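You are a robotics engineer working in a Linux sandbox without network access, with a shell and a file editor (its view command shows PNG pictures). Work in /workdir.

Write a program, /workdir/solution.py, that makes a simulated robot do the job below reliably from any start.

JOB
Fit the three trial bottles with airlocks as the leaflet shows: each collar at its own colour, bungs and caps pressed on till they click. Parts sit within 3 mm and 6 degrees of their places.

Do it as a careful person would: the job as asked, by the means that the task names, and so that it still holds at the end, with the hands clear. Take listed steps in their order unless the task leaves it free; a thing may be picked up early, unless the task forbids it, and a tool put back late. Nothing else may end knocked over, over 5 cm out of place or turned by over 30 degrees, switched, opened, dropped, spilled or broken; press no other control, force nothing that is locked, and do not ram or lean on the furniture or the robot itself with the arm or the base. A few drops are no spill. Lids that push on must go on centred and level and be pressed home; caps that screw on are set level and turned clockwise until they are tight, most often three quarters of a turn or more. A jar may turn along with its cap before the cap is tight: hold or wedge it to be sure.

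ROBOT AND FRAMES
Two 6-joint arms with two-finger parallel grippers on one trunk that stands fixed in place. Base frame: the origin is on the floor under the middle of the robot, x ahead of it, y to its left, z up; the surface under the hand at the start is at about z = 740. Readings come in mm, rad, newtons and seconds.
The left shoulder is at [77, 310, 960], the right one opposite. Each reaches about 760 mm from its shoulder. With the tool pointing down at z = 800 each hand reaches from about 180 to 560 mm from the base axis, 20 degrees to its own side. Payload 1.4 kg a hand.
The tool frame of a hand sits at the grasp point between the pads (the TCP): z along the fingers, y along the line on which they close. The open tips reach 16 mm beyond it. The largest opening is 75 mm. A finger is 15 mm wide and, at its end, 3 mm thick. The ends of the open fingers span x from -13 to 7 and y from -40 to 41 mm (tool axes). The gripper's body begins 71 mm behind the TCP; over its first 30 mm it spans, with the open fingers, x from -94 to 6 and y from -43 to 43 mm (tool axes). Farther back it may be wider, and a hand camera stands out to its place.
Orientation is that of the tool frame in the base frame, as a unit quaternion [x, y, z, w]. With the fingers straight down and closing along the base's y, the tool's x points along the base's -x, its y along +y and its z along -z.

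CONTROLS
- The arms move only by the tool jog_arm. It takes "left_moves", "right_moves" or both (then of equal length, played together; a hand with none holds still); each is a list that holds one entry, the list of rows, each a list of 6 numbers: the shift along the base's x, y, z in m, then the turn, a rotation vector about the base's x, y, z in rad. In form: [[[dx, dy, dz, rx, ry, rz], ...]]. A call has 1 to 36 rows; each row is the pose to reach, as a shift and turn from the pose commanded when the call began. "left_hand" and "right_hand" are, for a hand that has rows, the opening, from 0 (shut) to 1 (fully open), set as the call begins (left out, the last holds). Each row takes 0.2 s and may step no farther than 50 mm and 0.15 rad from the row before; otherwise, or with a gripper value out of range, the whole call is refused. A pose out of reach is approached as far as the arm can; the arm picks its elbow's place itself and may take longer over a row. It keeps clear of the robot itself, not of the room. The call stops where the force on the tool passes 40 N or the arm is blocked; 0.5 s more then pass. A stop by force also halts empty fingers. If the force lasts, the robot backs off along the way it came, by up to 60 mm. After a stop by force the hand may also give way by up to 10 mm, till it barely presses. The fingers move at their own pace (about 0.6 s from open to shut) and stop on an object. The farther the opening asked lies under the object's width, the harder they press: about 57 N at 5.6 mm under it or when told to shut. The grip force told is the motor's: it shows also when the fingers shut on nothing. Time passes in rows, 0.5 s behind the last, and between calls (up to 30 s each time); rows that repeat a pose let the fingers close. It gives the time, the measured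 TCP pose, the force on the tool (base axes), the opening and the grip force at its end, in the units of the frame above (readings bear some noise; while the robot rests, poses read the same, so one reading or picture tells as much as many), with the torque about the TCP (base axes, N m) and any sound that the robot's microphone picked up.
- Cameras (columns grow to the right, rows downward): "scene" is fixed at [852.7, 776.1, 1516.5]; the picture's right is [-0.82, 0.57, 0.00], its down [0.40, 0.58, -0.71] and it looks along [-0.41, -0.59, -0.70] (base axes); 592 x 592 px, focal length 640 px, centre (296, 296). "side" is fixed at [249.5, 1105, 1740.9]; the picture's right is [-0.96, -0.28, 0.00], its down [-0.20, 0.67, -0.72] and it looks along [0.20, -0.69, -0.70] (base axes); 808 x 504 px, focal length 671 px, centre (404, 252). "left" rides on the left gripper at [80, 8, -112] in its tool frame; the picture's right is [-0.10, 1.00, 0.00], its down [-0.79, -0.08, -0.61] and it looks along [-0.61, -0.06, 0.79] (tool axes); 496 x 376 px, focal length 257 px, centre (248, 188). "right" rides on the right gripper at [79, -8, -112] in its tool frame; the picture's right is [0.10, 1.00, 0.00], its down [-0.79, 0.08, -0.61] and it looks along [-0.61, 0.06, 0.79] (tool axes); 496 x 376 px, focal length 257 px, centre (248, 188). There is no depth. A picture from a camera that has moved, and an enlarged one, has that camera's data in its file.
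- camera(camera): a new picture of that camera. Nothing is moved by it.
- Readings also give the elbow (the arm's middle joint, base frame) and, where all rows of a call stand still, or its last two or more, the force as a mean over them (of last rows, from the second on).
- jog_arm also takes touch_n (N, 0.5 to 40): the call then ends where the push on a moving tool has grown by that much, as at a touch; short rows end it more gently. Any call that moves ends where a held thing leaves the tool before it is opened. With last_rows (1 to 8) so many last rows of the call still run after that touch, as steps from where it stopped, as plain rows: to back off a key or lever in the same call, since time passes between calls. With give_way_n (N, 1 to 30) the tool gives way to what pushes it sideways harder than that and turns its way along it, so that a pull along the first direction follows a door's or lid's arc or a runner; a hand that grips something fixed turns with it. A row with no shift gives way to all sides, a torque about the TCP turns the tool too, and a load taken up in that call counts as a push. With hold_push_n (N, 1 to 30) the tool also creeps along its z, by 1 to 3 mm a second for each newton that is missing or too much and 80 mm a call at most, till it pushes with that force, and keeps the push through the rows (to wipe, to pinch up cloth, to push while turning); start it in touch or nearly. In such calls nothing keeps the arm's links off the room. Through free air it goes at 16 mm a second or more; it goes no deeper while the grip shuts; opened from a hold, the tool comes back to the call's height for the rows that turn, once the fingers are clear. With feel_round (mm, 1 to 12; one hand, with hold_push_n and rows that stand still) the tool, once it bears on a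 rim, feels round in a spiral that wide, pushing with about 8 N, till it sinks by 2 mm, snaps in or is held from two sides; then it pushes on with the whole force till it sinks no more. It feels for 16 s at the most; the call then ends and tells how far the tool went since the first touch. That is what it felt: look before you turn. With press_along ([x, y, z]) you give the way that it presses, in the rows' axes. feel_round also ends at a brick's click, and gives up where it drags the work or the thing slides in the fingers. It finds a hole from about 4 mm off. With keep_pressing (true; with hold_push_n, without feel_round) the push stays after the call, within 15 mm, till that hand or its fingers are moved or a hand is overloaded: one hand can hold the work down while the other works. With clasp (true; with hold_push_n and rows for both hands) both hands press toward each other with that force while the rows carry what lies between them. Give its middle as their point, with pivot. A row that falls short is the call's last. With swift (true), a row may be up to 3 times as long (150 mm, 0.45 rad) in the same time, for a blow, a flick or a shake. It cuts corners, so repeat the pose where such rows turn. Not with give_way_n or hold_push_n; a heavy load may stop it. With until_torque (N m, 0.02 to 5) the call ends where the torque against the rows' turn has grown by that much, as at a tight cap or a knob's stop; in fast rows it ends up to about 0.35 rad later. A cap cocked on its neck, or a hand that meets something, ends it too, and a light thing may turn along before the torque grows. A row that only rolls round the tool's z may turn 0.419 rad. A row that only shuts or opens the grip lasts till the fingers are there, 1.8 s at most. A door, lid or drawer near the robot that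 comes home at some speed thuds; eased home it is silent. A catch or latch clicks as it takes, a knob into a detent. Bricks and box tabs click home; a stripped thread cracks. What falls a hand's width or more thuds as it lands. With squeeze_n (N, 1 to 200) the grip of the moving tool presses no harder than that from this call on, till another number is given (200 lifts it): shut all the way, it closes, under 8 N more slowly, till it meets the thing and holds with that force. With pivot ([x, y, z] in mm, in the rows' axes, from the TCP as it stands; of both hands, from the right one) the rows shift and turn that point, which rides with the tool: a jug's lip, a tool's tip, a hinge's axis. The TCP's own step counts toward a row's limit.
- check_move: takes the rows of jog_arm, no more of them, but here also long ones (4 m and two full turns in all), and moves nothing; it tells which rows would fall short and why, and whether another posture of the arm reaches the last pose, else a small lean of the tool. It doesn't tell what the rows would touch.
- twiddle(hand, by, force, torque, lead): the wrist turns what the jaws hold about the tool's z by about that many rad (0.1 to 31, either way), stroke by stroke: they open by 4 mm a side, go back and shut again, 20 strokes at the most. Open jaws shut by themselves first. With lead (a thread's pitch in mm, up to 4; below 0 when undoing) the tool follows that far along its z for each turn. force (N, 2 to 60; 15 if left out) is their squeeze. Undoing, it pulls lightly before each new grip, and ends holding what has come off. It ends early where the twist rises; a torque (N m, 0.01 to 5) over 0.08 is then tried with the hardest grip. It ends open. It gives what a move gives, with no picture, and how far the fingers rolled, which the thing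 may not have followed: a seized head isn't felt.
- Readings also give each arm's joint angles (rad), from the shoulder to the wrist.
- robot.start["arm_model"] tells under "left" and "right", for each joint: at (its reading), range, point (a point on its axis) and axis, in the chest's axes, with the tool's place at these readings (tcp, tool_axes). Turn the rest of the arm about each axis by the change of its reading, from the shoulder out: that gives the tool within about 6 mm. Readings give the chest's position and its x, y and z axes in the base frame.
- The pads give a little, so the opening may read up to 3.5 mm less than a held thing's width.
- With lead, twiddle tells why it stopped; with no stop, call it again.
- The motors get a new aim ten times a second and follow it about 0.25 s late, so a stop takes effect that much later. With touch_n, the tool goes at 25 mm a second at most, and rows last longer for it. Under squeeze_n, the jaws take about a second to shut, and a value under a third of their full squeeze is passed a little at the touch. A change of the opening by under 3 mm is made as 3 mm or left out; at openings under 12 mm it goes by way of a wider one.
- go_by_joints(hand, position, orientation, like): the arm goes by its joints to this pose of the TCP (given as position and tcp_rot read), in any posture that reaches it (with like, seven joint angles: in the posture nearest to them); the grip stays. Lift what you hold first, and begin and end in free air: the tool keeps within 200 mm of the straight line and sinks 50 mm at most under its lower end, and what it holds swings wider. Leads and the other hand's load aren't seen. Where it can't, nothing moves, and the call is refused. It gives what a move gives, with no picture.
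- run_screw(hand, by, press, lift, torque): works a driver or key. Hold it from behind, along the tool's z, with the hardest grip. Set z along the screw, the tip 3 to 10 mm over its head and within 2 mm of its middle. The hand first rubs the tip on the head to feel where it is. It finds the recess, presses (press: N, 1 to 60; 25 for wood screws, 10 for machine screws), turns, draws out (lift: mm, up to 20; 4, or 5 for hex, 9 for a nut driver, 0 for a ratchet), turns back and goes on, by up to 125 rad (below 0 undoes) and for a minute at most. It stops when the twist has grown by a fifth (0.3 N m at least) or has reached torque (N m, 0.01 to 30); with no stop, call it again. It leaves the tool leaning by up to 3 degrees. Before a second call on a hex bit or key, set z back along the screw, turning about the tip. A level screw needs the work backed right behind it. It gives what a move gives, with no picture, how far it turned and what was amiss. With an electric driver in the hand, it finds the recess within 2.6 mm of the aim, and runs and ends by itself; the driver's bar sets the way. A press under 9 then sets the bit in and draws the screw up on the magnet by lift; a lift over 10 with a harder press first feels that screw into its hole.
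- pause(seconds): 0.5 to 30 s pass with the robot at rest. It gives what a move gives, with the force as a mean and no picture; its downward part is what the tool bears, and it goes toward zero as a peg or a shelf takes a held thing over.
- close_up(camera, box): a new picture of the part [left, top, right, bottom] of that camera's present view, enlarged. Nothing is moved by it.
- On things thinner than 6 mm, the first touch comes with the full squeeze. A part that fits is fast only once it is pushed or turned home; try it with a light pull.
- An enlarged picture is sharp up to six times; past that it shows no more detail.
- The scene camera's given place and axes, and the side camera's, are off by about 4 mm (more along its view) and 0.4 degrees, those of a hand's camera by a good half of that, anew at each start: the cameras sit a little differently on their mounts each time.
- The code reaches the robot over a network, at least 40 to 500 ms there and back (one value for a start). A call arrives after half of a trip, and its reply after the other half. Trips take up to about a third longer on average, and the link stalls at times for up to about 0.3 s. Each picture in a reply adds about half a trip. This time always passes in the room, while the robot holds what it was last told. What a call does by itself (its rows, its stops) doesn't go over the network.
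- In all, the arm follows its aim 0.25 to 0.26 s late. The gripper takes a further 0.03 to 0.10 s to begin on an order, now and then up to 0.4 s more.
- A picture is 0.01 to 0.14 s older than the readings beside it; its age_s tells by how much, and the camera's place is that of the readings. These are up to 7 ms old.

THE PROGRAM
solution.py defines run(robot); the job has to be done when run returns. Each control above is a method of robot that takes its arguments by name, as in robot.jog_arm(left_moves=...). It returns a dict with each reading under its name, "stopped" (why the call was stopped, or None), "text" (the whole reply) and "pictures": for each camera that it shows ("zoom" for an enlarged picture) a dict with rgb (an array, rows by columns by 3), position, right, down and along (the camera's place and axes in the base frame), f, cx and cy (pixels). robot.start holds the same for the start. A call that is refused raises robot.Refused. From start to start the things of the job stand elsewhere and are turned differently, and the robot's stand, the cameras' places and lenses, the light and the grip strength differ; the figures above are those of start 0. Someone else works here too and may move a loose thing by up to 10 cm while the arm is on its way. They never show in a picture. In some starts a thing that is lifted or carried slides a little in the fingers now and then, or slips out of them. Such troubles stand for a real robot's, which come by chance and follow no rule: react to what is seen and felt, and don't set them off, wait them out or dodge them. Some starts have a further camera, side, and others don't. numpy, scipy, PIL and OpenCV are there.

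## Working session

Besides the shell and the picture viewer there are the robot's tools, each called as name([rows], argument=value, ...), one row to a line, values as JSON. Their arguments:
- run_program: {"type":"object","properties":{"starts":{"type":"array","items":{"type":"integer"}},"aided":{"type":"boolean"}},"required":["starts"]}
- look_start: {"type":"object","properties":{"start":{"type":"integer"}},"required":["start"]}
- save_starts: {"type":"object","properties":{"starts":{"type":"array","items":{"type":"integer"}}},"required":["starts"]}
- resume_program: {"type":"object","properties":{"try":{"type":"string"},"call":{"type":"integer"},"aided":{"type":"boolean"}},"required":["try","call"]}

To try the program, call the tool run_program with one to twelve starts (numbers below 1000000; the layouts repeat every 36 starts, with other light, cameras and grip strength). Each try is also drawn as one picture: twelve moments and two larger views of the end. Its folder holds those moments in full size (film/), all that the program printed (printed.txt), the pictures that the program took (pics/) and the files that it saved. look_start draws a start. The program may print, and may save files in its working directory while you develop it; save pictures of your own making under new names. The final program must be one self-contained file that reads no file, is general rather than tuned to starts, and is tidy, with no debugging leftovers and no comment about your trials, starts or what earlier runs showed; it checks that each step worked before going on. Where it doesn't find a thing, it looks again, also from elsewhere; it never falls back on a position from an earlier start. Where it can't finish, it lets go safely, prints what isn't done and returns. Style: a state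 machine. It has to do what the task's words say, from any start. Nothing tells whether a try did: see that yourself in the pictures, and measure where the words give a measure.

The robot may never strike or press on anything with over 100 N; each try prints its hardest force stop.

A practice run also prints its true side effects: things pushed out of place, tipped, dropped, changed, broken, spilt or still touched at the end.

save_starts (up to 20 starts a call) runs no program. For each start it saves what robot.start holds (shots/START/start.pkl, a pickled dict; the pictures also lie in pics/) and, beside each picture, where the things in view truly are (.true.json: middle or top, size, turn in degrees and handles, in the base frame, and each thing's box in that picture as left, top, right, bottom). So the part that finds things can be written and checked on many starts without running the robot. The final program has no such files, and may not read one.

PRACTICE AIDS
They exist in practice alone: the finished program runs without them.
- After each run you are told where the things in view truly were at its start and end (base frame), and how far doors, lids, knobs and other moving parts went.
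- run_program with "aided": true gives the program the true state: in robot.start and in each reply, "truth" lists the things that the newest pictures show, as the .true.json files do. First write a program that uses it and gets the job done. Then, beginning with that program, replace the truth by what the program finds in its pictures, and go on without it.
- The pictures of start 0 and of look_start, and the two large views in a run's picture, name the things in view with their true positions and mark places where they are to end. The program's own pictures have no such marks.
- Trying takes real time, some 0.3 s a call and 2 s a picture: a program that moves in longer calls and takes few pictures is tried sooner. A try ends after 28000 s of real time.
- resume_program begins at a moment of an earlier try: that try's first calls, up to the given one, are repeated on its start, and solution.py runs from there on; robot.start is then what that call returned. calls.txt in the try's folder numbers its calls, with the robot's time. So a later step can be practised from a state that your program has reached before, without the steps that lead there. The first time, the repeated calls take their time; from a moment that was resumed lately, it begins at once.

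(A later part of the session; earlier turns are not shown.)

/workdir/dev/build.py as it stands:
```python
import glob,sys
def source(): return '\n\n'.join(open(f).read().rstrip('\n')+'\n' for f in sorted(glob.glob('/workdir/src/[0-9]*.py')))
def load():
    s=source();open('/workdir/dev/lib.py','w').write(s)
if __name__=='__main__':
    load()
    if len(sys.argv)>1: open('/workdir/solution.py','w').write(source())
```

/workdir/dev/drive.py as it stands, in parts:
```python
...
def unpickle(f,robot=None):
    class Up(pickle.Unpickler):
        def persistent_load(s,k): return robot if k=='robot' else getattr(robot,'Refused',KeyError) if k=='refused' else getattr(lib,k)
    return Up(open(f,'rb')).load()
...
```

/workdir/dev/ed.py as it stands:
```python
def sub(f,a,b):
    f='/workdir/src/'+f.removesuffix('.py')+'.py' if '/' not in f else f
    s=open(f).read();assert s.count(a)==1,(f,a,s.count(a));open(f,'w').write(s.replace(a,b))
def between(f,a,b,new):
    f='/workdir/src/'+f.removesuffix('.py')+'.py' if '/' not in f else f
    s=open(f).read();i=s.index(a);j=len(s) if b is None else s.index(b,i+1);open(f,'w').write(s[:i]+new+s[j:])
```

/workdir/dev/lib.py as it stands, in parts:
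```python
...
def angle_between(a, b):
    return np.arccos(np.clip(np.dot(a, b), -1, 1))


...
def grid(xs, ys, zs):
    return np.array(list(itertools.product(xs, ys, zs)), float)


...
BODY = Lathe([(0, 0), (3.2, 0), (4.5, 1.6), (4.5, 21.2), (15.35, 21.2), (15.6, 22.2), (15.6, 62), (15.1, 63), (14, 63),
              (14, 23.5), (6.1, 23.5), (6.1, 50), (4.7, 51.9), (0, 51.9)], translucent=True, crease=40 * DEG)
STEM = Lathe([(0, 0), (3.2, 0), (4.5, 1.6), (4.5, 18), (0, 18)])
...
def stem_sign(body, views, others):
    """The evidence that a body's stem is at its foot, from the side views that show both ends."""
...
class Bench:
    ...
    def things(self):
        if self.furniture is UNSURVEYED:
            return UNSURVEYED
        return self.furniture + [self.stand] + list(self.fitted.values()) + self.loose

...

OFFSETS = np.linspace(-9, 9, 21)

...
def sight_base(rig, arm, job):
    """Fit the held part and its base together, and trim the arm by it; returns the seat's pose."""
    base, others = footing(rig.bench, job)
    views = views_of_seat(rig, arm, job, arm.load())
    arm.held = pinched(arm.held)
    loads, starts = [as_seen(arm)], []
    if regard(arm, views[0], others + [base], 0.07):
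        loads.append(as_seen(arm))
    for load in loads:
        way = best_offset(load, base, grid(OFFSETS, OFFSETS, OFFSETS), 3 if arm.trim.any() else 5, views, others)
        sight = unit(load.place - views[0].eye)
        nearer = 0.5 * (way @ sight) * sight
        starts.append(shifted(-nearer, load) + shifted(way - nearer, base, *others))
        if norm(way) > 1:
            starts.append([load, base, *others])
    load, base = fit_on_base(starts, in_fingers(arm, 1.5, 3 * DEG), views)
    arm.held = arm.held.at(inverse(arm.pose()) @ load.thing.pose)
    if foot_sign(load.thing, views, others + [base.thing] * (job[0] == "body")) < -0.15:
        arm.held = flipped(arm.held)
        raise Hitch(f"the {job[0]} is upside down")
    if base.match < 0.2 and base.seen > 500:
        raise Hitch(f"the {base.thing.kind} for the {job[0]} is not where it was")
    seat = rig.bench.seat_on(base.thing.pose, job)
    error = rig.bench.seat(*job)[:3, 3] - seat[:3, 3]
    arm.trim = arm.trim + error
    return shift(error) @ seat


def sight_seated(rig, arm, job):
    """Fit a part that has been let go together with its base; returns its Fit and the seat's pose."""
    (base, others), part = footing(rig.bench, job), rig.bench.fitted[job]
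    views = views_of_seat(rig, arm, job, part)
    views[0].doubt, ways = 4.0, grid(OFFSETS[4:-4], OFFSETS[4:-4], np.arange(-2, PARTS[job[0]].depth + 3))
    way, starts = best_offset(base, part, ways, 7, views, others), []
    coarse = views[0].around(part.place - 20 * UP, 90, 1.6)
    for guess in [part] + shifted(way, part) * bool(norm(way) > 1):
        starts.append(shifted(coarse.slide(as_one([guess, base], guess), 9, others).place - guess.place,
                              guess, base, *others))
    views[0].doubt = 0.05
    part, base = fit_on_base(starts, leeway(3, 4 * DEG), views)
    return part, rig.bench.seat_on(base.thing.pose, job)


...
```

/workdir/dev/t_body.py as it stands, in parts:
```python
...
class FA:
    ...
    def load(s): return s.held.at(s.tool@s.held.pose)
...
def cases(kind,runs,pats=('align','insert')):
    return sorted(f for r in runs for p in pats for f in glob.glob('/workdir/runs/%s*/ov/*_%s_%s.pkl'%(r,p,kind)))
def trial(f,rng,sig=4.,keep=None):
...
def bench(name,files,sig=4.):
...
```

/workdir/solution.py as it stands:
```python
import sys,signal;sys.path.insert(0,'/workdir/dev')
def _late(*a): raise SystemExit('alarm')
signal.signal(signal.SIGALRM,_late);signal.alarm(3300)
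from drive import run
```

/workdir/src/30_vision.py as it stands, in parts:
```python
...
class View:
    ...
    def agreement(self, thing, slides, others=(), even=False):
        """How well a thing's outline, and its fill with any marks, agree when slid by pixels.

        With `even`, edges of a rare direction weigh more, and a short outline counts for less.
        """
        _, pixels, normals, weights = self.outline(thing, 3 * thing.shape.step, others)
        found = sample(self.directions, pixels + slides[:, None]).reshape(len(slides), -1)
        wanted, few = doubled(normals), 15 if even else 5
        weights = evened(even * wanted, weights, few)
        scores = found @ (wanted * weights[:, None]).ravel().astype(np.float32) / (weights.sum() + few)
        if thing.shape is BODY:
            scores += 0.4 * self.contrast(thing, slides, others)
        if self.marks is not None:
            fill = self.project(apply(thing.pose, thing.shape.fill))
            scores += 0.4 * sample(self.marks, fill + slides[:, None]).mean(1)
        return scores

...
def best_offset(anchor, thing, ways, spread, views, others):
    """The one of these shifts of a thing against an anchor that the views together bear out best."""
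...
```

```bash
cd /workdir/dev; cat > e.py <<'X'
from ed import *
sub('30_vision','''        if thing.shape is BODY:
            scores +=''','''        if thing.shape in (BODY, STEM):
            scores +=''')
sub('75_looking','OFFSETS = np.linspace(-9, 9, 21)','OFFSETS = 0.9 * np.arange(-15, 16)')
sub('75_looking','''        way = best_offset(load, base, grid(OFFSETS, OFFSETS, OFFSETS), 3 if arm.trim.any() else 5, views, others)
''','''        spread = (3 if arm.trim.any() else 5) + 2 * (load.shape is BODY)
        way = best_offset(load, base, grid(OFFSETS, OFFSETS, OFFSETS[5:-5]), spread, views, others)
''')
sub('75_looking','grid(OFFSETS[4:-4], OFFSETS[4:-4],','grid(OFFSETS[9:-9], OFFSETS[9:-9],')
X
python3 e.py; python3 build.py; cat > t_x.py <<'X'
from t_body import *
for pat in ('approach','align','insert'):
    L=[]
    for f in cases('body',['040','041','042','044'],(pat,)):
        th,F,V,O=unpickle(f);t=F[0].thing;O=list(O)+[x.thing for x in F[1:]]
        L.append((stem_sign(t,V,O),f.split('/')[3][:12],f.split('/')[-1][:4]))
    L.sort();print(pat,len(L),np.percentile([l[0] for l in L],[0,5,25,50,90]).round(2).tolist(),['%.2f %s %s'%l for l in L[:4]])
X
python3 t_x.py;  cat > t_y.py <<'X'
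from t_body import *
fs=cases('body',['040','041','042','044']);f='/workdir/runs/044_start79/ov/0484_align_body.pkl'
bench('tint',fs[::2]+[f]*8+glob.glob('/workdir/runs/041_start58/ov/0443_*_body.pkl')*3)
X
timeout 500 python3 t_y.py
```

```text
approach 67 [0.0, 0.0, 0.03, 0.18, 0.56] ['0.00 040_start49 0429', '0.00 040_start50 0417', '0.00 041_start53 0437', '0.00 041_start54 0496']
align 136 [-0.09, 0.0, 0.0, 0.3, 0.66] ['-0.09 044_start79 0484', '0.00 040_start46 0368', '0.00 040_start46 0372', '0.00 040_start47 0375']
insert 109 [-0.0, 0.0, 0.0, 0.0, 0.0] ['-0.00 041_start71 0529', '-0.00 040_start51 0466', '-0.00 041_start62 0458', '0.00 040_start46 0375']
    044_start79 0484 [4.9 7.3 2.6] m 0.29 0.52 v3  was [ 2.8  3.  -0.3]
    044_start79 0484 [ 6.6  9.9 -0.9] m 0.26 0.52 v3  was [ 2.8  3.  -0.3]
    044_start79 0484 [ 9.2 12.8 -1.8] m 0.23 0.52 v3  was [ 2.8  3.  -0.3]
    044_start79 0484 [7.1 9.5 2.2] m 0.30 0.53 v3  was [ 2.8  3.  -0.3]
tint 94 xy [0.83, 1.54, 9.48] >3: 4 z 0.87+-1.25 merit [0.23, 0.27, 0.4] 419s
```

```bash
cd /workdir/dev; cat > t_x.py <<'X'
from t_body import *
bo=lib.best_offset;ft=lib.fit_together;rg=lib.regard
n=len(cases('body',['040','041','042','044'])[::2])
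for f in ['/workdir/runs/044_start79/ov/0484_align_body.pkl']:
  T=pickle.load(open(f[:-3]+'tru','rb'));true=np.array(T[0]['centre'])-T[1]['centre'];th,F0,V,O=unpickle(f)
  print([(v.doubt,v._slack[1][:2]) for v in V])
  def bo2(a,t,*r): w=bo(a,t,*r);print('   body off',a.place-F0[0].thing.place,'%.1f'%(angle_between(a.axis,F0[0].thing.axis)/DEG),'start err',a.place-t.place-true,'coarse err',a.place-t.place-w-true);return w
  def ft2(things,*r):
    F=ft(things,*r)
    if len(F)==2: print('      fit',things[0].place-things[1].place-true,'->',F[0].thing.place-F[1].thing.place-true,'%.2f %.2f'%(F[0].match,F[1].match),'body moved',F[0].thing.place-things[0].place,[v._slack[1][:2] for v in r[1][1:]])
    return F
  lib.best_offset=bo2;lib.fit_together=ft2
  for i in range(n,n+8):
    r=trial(f,np.random.default_rng(i),4.);print(r[0],'%.2f %.2f'%r[1:3],r[4])
X
python3 t_x.py
```

```text
[(0.05, array([-0.,  0.])), (4.5, array([-1.2, -4.4])), (4.0, array([2.3, 0.2]))]
   body off [ 0.4  0.4 -0.5] 1.0 start err [ 7.1  4.9 -6. ] coarse err [ 0.8 -0.5  0.3]
   body off [1.9 2.8 0.7] 0.5 start err [ 8.6  7.3 -4.7] coarse err [5.9 7.3 0.7]
      fit [ 0.8 -0.5  0.3] -> [-0.4 -1.2  0.7] 0.44 0.52 body moved [-0.3  1.2  0.2] [array([-2.4, -8. ]), array([-2.4, -2.4])]
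      fit [ 7.1  4.9 -6. ] -> [ 6.1  6.3 -5.3] 0.22 0.53 body moved [-1.1 -1.4  0.2] [array([2.8, 0.7]), array([ 5.1, -1.1])]
      fit [5.9 7.3 0.7] -> [ 6.2  6.8 -0.6] 0.29 0.58 body moved [-0.  -0.2 -0.1] [array([-1.7, -2.4]), array([ 1.8, -2.8])]
      fit [ 8.6  7.3 -4.7] -> [ 7.3  7.6 -4.6] 0.27 0.51 body moved [-0.6 -1.  -0.2] [array([ 2.6, -1.4]), array([ 3.2, -0.1])]
[-0.4 -1.2  0.7] 0.43 0.50 
   body off [0.8 1.  1. ] 1.5 start err [4.8 6.3 5.1] coarse err [ 5.7  6.3 -0.3]
      fit [ 5.7  6.3 -0.3] -> [ 6.1  6.9 -0.9] 0.28 0.55 body moved [ 0.2  0.3 -0.5] [array([ 2.3, -3.1]), array([4.4, 2. ])]
      fit [4.8 6.3 5.1] -> [4.9 7.3 2.6] 0.30 0.55 body moved [ 0.  -0.2 -0.5] [array([-0.8, -1.9]), array([ 4.6, -1.4])]
[4.9 7.3 2.6] 0.29 0.52 
   body off [-0.1 -0.4  0.7] 0.8 start err [10.7 10.7  1.2] coarse err [6.2 8.9 1.2]
      fit [6.2 8.9 1.2] -> [ 6.6  9.9 -0.9] 0.27 0.55 body moved [-1.4 -0.8 -1.3] [array([-0.2, -2.6]), array([ 8.5, -2.6])]
      fit [10.7 10.7  1.2] -> [11.  12.2 -0.7] 0.27 0.33 body moved [-0.2  0.1 -0.4] [array([ 0.4, -1.9]), array([-4.2,  2.1])]
[ 6.6  9.9 -0.9] 0.26 0.52 
   body off [ 0.2  0.1 -1.3] 1.6 start err [ 2.7  2.7 -9.6] coarse err [ 0.9 -0.9 -0.6]
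   body off [1.7 2.5 0.7] 0.4 start err [ 4.3  5.1 -7.6] coarse err [6.1 6.9 0.5]
      fit [ 0.9 -0.9 -0.6] -> [ 0.3 -0.9 -0.8] 0.36 0.63 body moved [-1.8 -1.8  0.5] [array([-5.5, -3.6]), array([ 2.4, -0.4])]
      fit [ 2.7  2.7 -9.6] -> [ 2.2  0.8 -8. ] 0.35 0.35 body moved [0.4 0.5 1.6] [array([-4.9, -9.3]), array([-0.3,  6.4])]
      fit [6.1 6.9 0.5] -> [ 6.3  6.4 -0.2] 0.21 0.62 body moved [-0.2 -1.1  0.1] [array([-4.5, -1.7]), array([ 4. , -0.3])]
      fit [ 4.3  5.1 -7.6] -> [ 4.8  5.4 -8.3] 0.26 0.42 body moved [0.6 1.1 0.2] [array([ 6.4, -5.2]), array([1.2, 6.2])]
[ 0.3 -0.9 -0.8] 0.36 0.60 
   body off [ 1.2  1.6 -0.3] 1.7 start err [10.4 12.  -2.4] coarse err [ 5.9  8.4 -2.4]
   body off [1.7 2.5 0.7] 0.3 start err [10.9 12.9 -1.5] coarse err [ 5.5  8.4 -1.5]
      fit [ 5.9  8.4 -2.4] -> [ 5.9  7.9 -2.5] 0.20 0.46 body moved [-0.7 -0.6 -0.1] [array([ 2.5, -5.1]), array([ 5.8, -0.9])]
      fit [10.4 12.  -2.4] -> [ 8.8 11.9 -2.4] 0.18 0.55 body moved [ 0.  -0.   0.6] [array([-0.3, -2.7]), array([ 7.3, -0.9])]
      fit [ 5.5  8.4 -1.5] -> [ 5.9  8.8 -1. ] 0.26 0.48 body moved [ 1.5  2.4 -0.1] [array([ 1.2, -7.6]), array([ 2.7, -0.3])]
      fit [10.9 12.9 -1.5] -> [ 9.2 12.8 -1.8] 0.24 0.55 body moved [0.1 0.1 0.1] [array([-0.5, -2.8]), array([ 7.2, -0.9])]
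[ 9.2 12.8 -1.8] 0.23 0.52 
   body off [-0.2 -0.6 -0.5] 1.2 start err [1.2 8.9 2.5] coarse err [5.7 7.1 1.6]
   body off [1.6 2.4 0.7] 0.4 start err [ 3.1 11.9  3.6] coarse err [7.6 9.2 2.7]
      fit [5.7 7.1 1.6] -> [6.1 6.  1.3] 0.24 0.56 body moved [-1.  -1.6  0.1] [array([-0.4, -2. ]), array([8.2, 0.5])]
      fit [1.2 8.9 2.5] -> [ 0.1 10.4  0.6] 0.30 0.39 body moved [-2.  -2.6 -0.5] [array([ 0.3, -0.4]), array([1.3, 2.3])]
      fit [7.6 9.2 2.7] -> [7.1 9.5 2.2] 0.31 0.56 body moved [-0.3 -0.6 -0.1] [array([-0.5, -2.7]), array([6.8, 0.2])]
      fit [ 3.1 11.9  3.6] -> [ 2.6 11.4  4.6] 0.29 0.45 body moved [0. 0. 0.] [array([ 0.8, -4.5]), array([ 2.7, -3.4])]
[7.1 9.5 2.2] 0.30 0.53 
   body off [-0.1 -0.3  0.5] 0.4 start err [2.6 9.6 1.5] coarse err [-0.1 -0.3  0.6]
      fit [-0.1 -0.3  0.6] -> [-0.1 -1.   1.4] 0.46 0.53 body moved [0.  1.7 0.5] [array([ 0.2, -8.1]), array([-0.4,  5.4])]
      fit [2.6 9.6 1.5] -> [2.3 8.3 0.4] 0.23 0.58 body moved [-1.3 -1.7 -0.9] [array([-1. ,  1.1]), array([3.8, 0. ])]
[-0.1 -1.   1.4] 0.44 0.50 
   body off [ 0.9  1.1 -1. ] 0.2 start err [2.8 0.4 1.7] coarse err [ 0.1 -2.3  0.8]
   body off [1.9 2.9 0.7] 0.5 start err [3.8 2.1 3.4] coarse err [ 0.2 -1.5  2.5]
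      fit [ 0.1 -2.3  0.8] -> [-0.4 -0.9 -0.3] 0.46 0.61 body moved [-2.4 -2.3  0.3] [array([-0.3, -4. ]), array([3.3, 0.2])]
      fit [2.8 0.4 1.7] -> [ 1.1 -0.1  2.3] 0.29 0.45 body moved [-1.1 -1.7  0.8] [array([ 0.8, -5.5]), array([ 1.8, -0.5])]
      fit [ 0.2 -1.5  2.5] -> [ 0.1 -2.2  2.6] 0.40 0.49 body moved [-0.7 -0.8 -0.2] [array([ 1. , -7.2]), array([-0.,  1.])]
      fit [3.8 2.1 3.4] -> [3.1 3.1 1.6] 0.38 0.42 body moved [-0.4 -0.6  0. ] [array([-1.4, -4.8]), array([-2.1,  2.1])]
[-0.4 -0.9 -0.3] 0.45 0.58 
```

```bash
cd /workdir; ls; cat tmp/cfg.json; wc -l src/*; df -h . | tail -1; cat dev/use.sh; cat solution.py | head -30
```

```text
dev
pics
runs
shots
solution.py
src
start0
tmp
{"verbose":["insert","press","pick","release"],"until":12}
    25 src/00_head.py
   333 src/10_geometry.py
   135 src/20_shapes.py
   300 src/30_vision.py
   309 src/40_robot.py
   344 src/50_finding.py
    88 src/55_bench.py
   100 src/60_planning.py
   269 src/65_grasping.py
   181 src/70_rig.py
   136 src/75_looking.py
   366 src/80_job.py
  2586 total
/dev/vda        252G   40G   42G  49% /
#!/bin/bash
# use.sh MODULE SECONDS: point solution.py at a dev module, under a wall-clock alarm
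cd /workdir; python3 dev/build.py
cat > solution.py <<X
import sys,signal;sys.path.insert(0,'/workdir/dev')
def _late(*a): raise SystemExit('alarm')
signal.signal(signal.SIGALRM,_late);signal.alarm($2)
from $1 import run
X
import sys,signal;sys.path.insert(0,'/workdir/dev')
def _late(*a): raise SystemExit('alarm')
signal.signal(signal.SIGALRM,_late);signal.alarm(3300)
from drive import run
```

```bash
cd /workdir; cat src/80_job.py
```

```text
# ---------------------------------------------------------------------------------------------
# The job, as a state machine
# ---------------------------------------------------------------------------------------------

MOST_STEPS, MOST_HITCHES, MOST_RESTS, FAIR_COST = 1200, 9, 4, 25
PRESS_FORCES = (8, 14, 20, 26, 32, 39, 46, 54)


class Job:
    """Each state is a method that does one step, checks it, and returns the next state.

    A step that fails raises a Hitch, which leads to `recover`. Hitches and rests are counted
    from the last part that was fitted.
    """

    def __init__(self, robot):
        self.bench = Bench()
        self.rig = Rig(robot, self.bench)
        self.troubles = (Hitch, robot.Refused, ValueError, cv2.error)
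        self.router = self.route = self.arm = self.job = self.rest = self.seat = self.lost = None
        self.calibrated, self.mending, self.failed = False, False, []
        self.hitches = self.rests = self.tries = self.above = 0

    def run(self):
        state = self.calibrate
        for _ in range(MOST_STEPS):
            state = self.step(state)
            if state is None:
                return
        self.finish()

    def step(self, state):
        try:
            return state()
        except self.troubles as trouble:
            print(f"Trying again: {trouble}.")
            if isinstance(trouble, Lost):
                self.lost = trouble.part
            elif self.route is not None and not self.mending:
                self.failed.append(self.route)
            self.hitches, self.mending = self.hitches + 1, True
            return self.recover if self.hitches < MOST_HITCHES + 3 else self.finish

    def calibrate(self):
        rig = self.rig
        for arm in rig.arms:
            rig.park(arm)
        rig.pin_stand()
        rig.calibrate_scene()
        for arm in rig.arms:
            rig.calibrate(arm)
            rig.park(arm)
        offset = shift(np.mean([arm.errors[6:9] for arm in rig.arms], axis=0))
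        self.bench.trunk = [thing.at(offset @ thing.pose) for thing in TRUNK]
        self.calibrated = True
        return self.survey

    def survey(self):
        """Look over the whole table; after the first time, from other places."""
        rig, bench = self.rig, self.bench
        anew = bench.furniture is not UNSURVEYED
        for arm in rig.arms:
            rig.park(arm)
        views = rig.overview() + rig.sweep(rig.arms[0], anew) + rig.sweep(rig.arms[1], anew)
        if anew:
            bench.follow_stand(views)
        else:
            bench.furniture = find_furniture(views, bench.stand)
        hints, bench.loose = bench.loose, []
        bench.take_in(find_parts([kind for kind, _ in bench.unfitted()], views, bench.things(), bench.bounds(), hints))
        return self.choose

    def choose(self):
        """Decide which part is moved next, by which arm, and where to."""
        for arm in self.rig.arms:
            arm.trim = np.zeros(3)
        self.route, self.mending = None, False
        kinds = dict.fromkeys(kind for kind, _ in self.bench.due())
        if not kinds:
            return self.finish
        things = [thing for thing in self.bench.loose if thing.kind in kinds]
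        if not things:
            raise Hitch(f"no {' or '.join(kinds)} was found")
        for thorough in (False, True):
            routers = {kind: Router(self.rig.arms, self.bench, kind, self.failed, thorough) for kind in kinds}
            route = min((routers[thing.kind].route(thing) for thing in things), key=lambda route: route.cost)
            if route.cost < FAIR_COST:
                break
        if not np.isfinite(route.cost):
            raise Hitch(f"no {' or '.join(kinds)} is in reach")
        self.route, self.router = route, routers[route.thing.kind]
        return self.approach

    def approach(self):
        """Bring the hand before the part, and look again till the grip is settled."""
        rig, loose = self.rig, self.bench.loose
        for look in range(5):
            route = self.route
            arm = self.arm = route.arm
            arm.grip(route.width + 2 * FINGER_ROOM)
            rig.bring(arm, route.tool @ shift(-route.back * UP))
            thing = loose[loose.index(route.thing)] = sight_loose(rig, arm, route.thing, 1 + 0.08 * self.hitches)
            better = self.router.route(thing, keep=arm)
            if not np.isfinite(better.cost):
                raise Hitch(f"the {thing.kind} can't be gripped")
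            self.route, ready = better, arm.solve(better.tool @ shift(-better.back * UP))[0]
            same = better.arm is arm and abs(better.width - route.width) < 2
            if same and travel(arm.joints, ready) < 25 + 15 * look:
                return self.pick
        raise Lost(thing, "would not stay in place")

    def pick(self):
        arm, route, thing = self.arm, self.route, self.route.thing
        before = route.tool @ shift((34 - route.back) * UP)
        if not (arm.settle(before, 1.5) and arm.glide(route.tool, 7, touching=True)):
            raise Hitch(f"the hand was stopped before the {thing.kind}")
        if arm.short_of(route.tool) @ route.tool[:3, 2] > 4:
            raise Hitch(f"the fingers did not get round the {thing.kind}")
        arm.ease()
        arm.grip(0, PARTS[thing.kind].squeeze)
        if not 0.6 * route.width < arm.width < route.width + 3:
            arm.grip(route.width + 2 * FINGER_ROOM)
            self.failed.append(route)
            raise Lost(thing, "is not in the grip")
        arm.held, arm.held_width = pinched(thing.at(inverse(arm.pose()) @ thing.pose)), arm.width
        self.bench.loose.remove(thing)
        self.job, self.rest, self.tries, arm.snaps = route.job, route.rest, 0, 0
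        if not arm.glide(shift(LIFT * UP) @ arm.pose()):
            raise Hitch(f"the {thing.kind} could not be lifted")
        return self.carry

    def carry(self):
        """See how the part sits in the fingers, and take it to above its seat or rest."""
        arm, rig = self.arm, self.rig
        arm.trim = np.zeros(3)
        view = rig.shoot(arm, arm.load().corners, 10) or rig.shoot(arm)
        view.doubt = 0.05
        regard(arm, view)
        part = PARTS[arm.held.kind]
        if self.job is None:
            found, height = reach_rest(arm, self.bench, self.rest), LIFT - 14
        else:
            found, height = reach_seat(arm, self.bench, self.job, held_grip(arm), 3.5), part.depth - part.drop + HOVER
        if not np.isfinite(found.costs[0]):
            raise Hitch(f"the {arm.held.kind} sits badly in the grip")
        rig.bring(arm, shift((height + 14) * UP) @ found.tools[0])
        arm.descend(shift(height * UP) @ found.tools[0])
        if self.job is None:
            self.rest = found.tools[0] @ arm.held.pose
            return self.put_down
        return self.watch if part.fine else self.align

    def watch(self):
        """Bring the free hand's camera to bear on the gap between the part and its base."""
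        load = self.arm.load()
        foot = apply(load.pose, -load.shape.height / 2 * UP)
        self.rig.watch(self.arm, np.vstack([circle_points(foot - down * UP, 19, 12)[0] for down in (0, 16, 45)]))
        return self.align

    def gauge(self):
        """Look how far the held part's foot is beside and above its seat, and how much it leans."""
        self.seat = sight_base(self.rig, self.arm, self.job)
        part, foot = inverse(self.seat) @ self.arm.load().pose, -self.arm.held.shape.height / 2 * UP
        off = apply(part, foot) - foot
        return norm(off[:2]), off[2], angle_between(part[:3, 2], UP)

    def goal(self, height):
        """The tool's pose that holds the part straight over its seat, as last seen."""
        seat, load = self.seat @ shift(height * UP), self.arm.load()
        seated = nudge(load.pose, np.r_[seat[:3, 3] - load.place, np.cross(load.axis, seat[:3, 2])])
        return seated @ inverse(self.arm.held.pose)

    def align(self):
        """Bring the part to just over its seat, by sight."""
        arm, part = self.arm, PARTS[self.arm.held.kind]
        for look in range(9):
            beside, self.above, lean = self.gauge()
            goal = self.goal(part.depth + 7)
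            if lean > (12 if arm.solve(shift(18 * UP) @ goal)[1] > 0.03 else 3.5) * DEG:
                self.try_again("keeps turning in the fingers")
                return self.carry
            lenience = 1 + 0.12 * look
            if beside < part.aim * lenience and lean < 2.2 * DEG * lenience and 1 < self.above - part.depth < 18:
                return self.insert
            gain = 0.75 if look and beside < 3 else 1
            arm.descend(nudge(arm.pose(), gain * twist_between(arm.pose(), goal)))
        raise Hitch(f"the {self.arm.held.kind} could not be aimed at its seat")

    def insert(self):
        """Lower the part into its seat, stage by stage; if it is held up, lift it and aim again."""
        arm, part = self.arm, PARTS[self.arm.held.kind]
        for _ in range(4):
            lowest = 1.5 * part.clicks
            if part.drop:  # the finger tips stay above the base, or they would catch in it as they open
                lowest = max(part.drop, part.depth + TIP_ROOM - tips_over_foot(part, held_grip(arm))[0])
            end = max(lowest, min(self.above, part.depth + 2) - 11)
            way = self.above - end
            arm.creep(-way * self.seat[:3, 2])
            beside, self.above, lean = self.gauge()
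            if beside > 3.5 or lean > 9 * DEG:
                break
            if self.above < max(part.drop + part.near, lowest + 2.5):
                return self.release
            if self.above - end > 4.5:
                break
        self.try_again("would not go in")
        arm.descend(shift(-5 * UP) @ arm.pose())
        return self.align if self.rig.watcher else self.watch

    def try_again(self, trouble):
        """Lift the held part clear of its seat for another try, if there is one left."""
        self.arm.creep(max(PARTS[self.arm.held.kind].depth + 14 - self.above, 5) * UP, 7)
        self.tries += 1
        if self.tries > 3:
            raise Hitch(f"the {self.arm.held.kind} {trouble}")

    def let_go(self):
        """Open the fingers a little, and back off from the part."""
        arm, grip = self.arm, held_grip(self.arm)
        arm.ease()
        arm.grip(max(grip.widths[0], self.route.width) + 2 * RELEASE_ROOM)
        arm.glide(arm.pose() @ shift(-grip.backs[0] * UP))

    def release(self):
        self.bench.mark_fitted(*self.job)
        self.tries = 0
        self.let_go()
        return self.press if PARTS[self.job[0]].clicks and not self.arm.snaps else self.check

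    def seated(self, beside, above, lean):
        """The let-go part as the hand sees it, and its offset from its seat, if that is within these bounds.

        If the other hand's camera agrees that it is not, the part counts as loose again.
        """
        bench, job = self.bench, self.job
        for look in range(2):
            if look:
                self.rig.watch(self.arm, bench.fitted[job].corners)
            seen, seat = sight_seated(self.rig, self.arm, job)
            off, there = inverse(seat) @ seen.thing.pose, merit(seen) > PARTS[job[0]].there
            if there and norm(off[:2, 3]) < beside and abs(off[2, 3]) < above and off[2, 2] > np.cos(lean):
                return seen.thing, off[:3, 3]
        part, body = bench.fitted.pop(job).at(bench.seat(*job) @ off), ("body", job[1])
        if PARTS[job[0]].base == "body" and merit(sight_seated(self.rig, self.arm, body)[0]) < PARTS["body"].there:
            bench.fitted.pop(body)
            bench.fitted.pop(("bell", job[1]), None)
        if not there:
            raise Lost(part, "is not in its seat")
        bench.loose.append(part)
        raise Hitch(f"the {part.kind} sits askew")

    def press(self):
        """Press a bung or cap home with the finger tips, straight down, till it clicks."""
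        bench, part, options = self.bench, self.bench.fitted[self.job], []
        presses = presses_for(part.shape)
        for arm in self.rig.arms:
            found = reach(arm, part.pose, presses, [thing for thing in bench.obstacles() if thing is not part], 0, 20,
                          near=arm.joints if arm is self.arm else None)
            costs = found.costs + presses.costs + (3 - 6 * self.tries) * (arm is not self.arm)
            options.append((costs.min(), arm, inverse(part.pose) @ found.tools[costs.argmin()]))
        cost, arm, touch = min(options, key=lambda option: option[0])
        self.tries += 1
        if not np.isfinite(cost):
            raise Hitch(f"the {part.kind} can't be pressed")
        self.arm = arm
        self.rig.bring(arm, shift(32 * UP) @ part.pose @ touch)
        arm.grip(PRESS_OPENING)
        seen, _ = self.seated(3.5, 7, 8 * DEG)
        tool = shift(seen.place - part.place) @ part.pose @ touch
        arm.settle(shift(8 * UP) @ tool, 1.5)
        arm.glide(shift(-UP) @ tool, 4, touching=True)
        arm.push_down(fingertip(tool), PRESS_FORCES)
        arm.glide(shift(32 * UP) @ tool, 8)
        if not arm.snaps:
            raise Hitch(f"the {part.kind} did not click")
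        return self.check

    def check(self):
        """Go on if the part has clicked home, or else is seen to sit as it should."""
        if not PARTS[self.job[0]].clicks:
            _, off = self.seated(3, 3, 6 * DEG)
            if self.job[0].endswith("collar"):
                self.bench.fitted[self.job].pose = self.bench.seat(*self.job) @ shift(off * [1, 1, 0])
        self.job, self.failed, self.hitches, self.rests = None, [], 0, 0
        return self.choose

    def put_down(self):
        arm, tool = self.arm, self.rest @ inverse(self.arm.held.pose)
        arm.glide(shift(8 * UP) @ tool, 8)
        arm.glide(shift(-2 * UP) @ tool, 3, touching=True)
        self.bench.loose.append(grounded(arm.held.at(self.rest), self.bench.furniture))
        self.let_go()
        self.rests += 1
        if self.rests > MOST_RESTS:
            self.rests = 0
            raise Hitch("regripping gets no further")
        return self.recover if self.mending else self.choose

    def recover(self):
        """Get clear after a hitch, and look for what may have moved."""
        if self.arm is not None and self.arm.held is not None:
            return self.set_aside
        if self.lost is not None and self.lost not in self.bench.loose:
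            self.lost = self.lost.at(shift(-max(hovering(self.lost, self.bench.things()), 0) * UP) @ self.lost.pose)
            self.bench.loose.append(self.lost)
            self.arm.grip(self.route.width + 2 * FINGER_ROOM)
        for arm in self.rig.arms:
            self.rig.withdraw(arm)
            arm.trim = np.zeros(3)
        if self.job in self.bench.fitted and PARTS[self.job[0]].clicks and self.tries < 3:
            return self.press
        if self.job in self.bench.fitted:
            self.bench.unsure.append(self.job)
        self.job = None
        if self.hitches >= MOST_HITCHES:
            return self.finish
        if not self.calibrated:
            return self.calibrate
        if self.lost is not None:
            return self.search
        return self.survey if self.hitches > 1 or self.route is None else self.choose

    def set_aside(self):
        """Choose a place to put the held part down at."""
        arm, bench, part = self.arm, self.bench, PARTS[self.arm.held.kind]
        self.rig.withdraw(arm)
        sites = list(rest_sites(bench, arm.held, part.rests + part.tilts * (self.hitches > 1)))
        sites += [(self.route.thing.pose, 5.0)] * int(self.route.thing.place[2] < TABLE_TOP + 70)
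        costs = [reach_rest(arm, bench, site).costs[0] + cost for site, cost in sites]
        self.job, self.rest = None, sites[np.argmin(costs)][0]
        return self.carry

    def search(self):
        """Look for the lost part round where it was last."""
        rig, bench, thing, self.lost = self.rig, self.bench, self.lost, None
        x, y, _ = thing.place
        area = grid((x - 125, x + 125), (y - 125, y + 125), [TABLE_TOP + 25])
        rig.face(self.arm, area, (300, 360, 420, 500), anew=self.hitches > 1)
        bench.loose = [other for other in bench.loose if other is not thing]
        views = [rig.shoot(self.arm, (area + corner) / 2, 25) for corner in area] + [rig.shoot(self.arm)]
        rig.park(self.arm)
        views = [view for view in views + [rig.shoot(rig.scene, area, 20)] if view is not None]
        found = find_parts([thing.kind], views, bench.things(), (area[0, :2] - 25, area[-1, :2] + 25), [thing])
        bench.take_in(found)
        sure = found and found[0].score > PARTS[thing.kind].sure
        return self.choose if sure and self.hitches % 3 else self.survey

    def finish(self):
        """Put down what is still held, clear the hands, and tell what is not done."""
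        for arm in self.rig.arms:
            try:
                if arm.held is not None:
                    self.rig.lower(arm)
                    self.let_go()
                self.rig.withdraw(arm)
                self.rig.park(arm)
            except self.troubles as trouble:
                print(f"The {arm.name} arm could not be parked: {trouble}.")
        for kind, colour in self.bench.unfitted():
            print(f"Not done: the {kind} at the {colour} label.")
        for kind, colour in self.bench.unsure:
            print(f"Not known to be home: the {kind} at the {colour} label.")


def run(robot):
    Job(robot).run()
```

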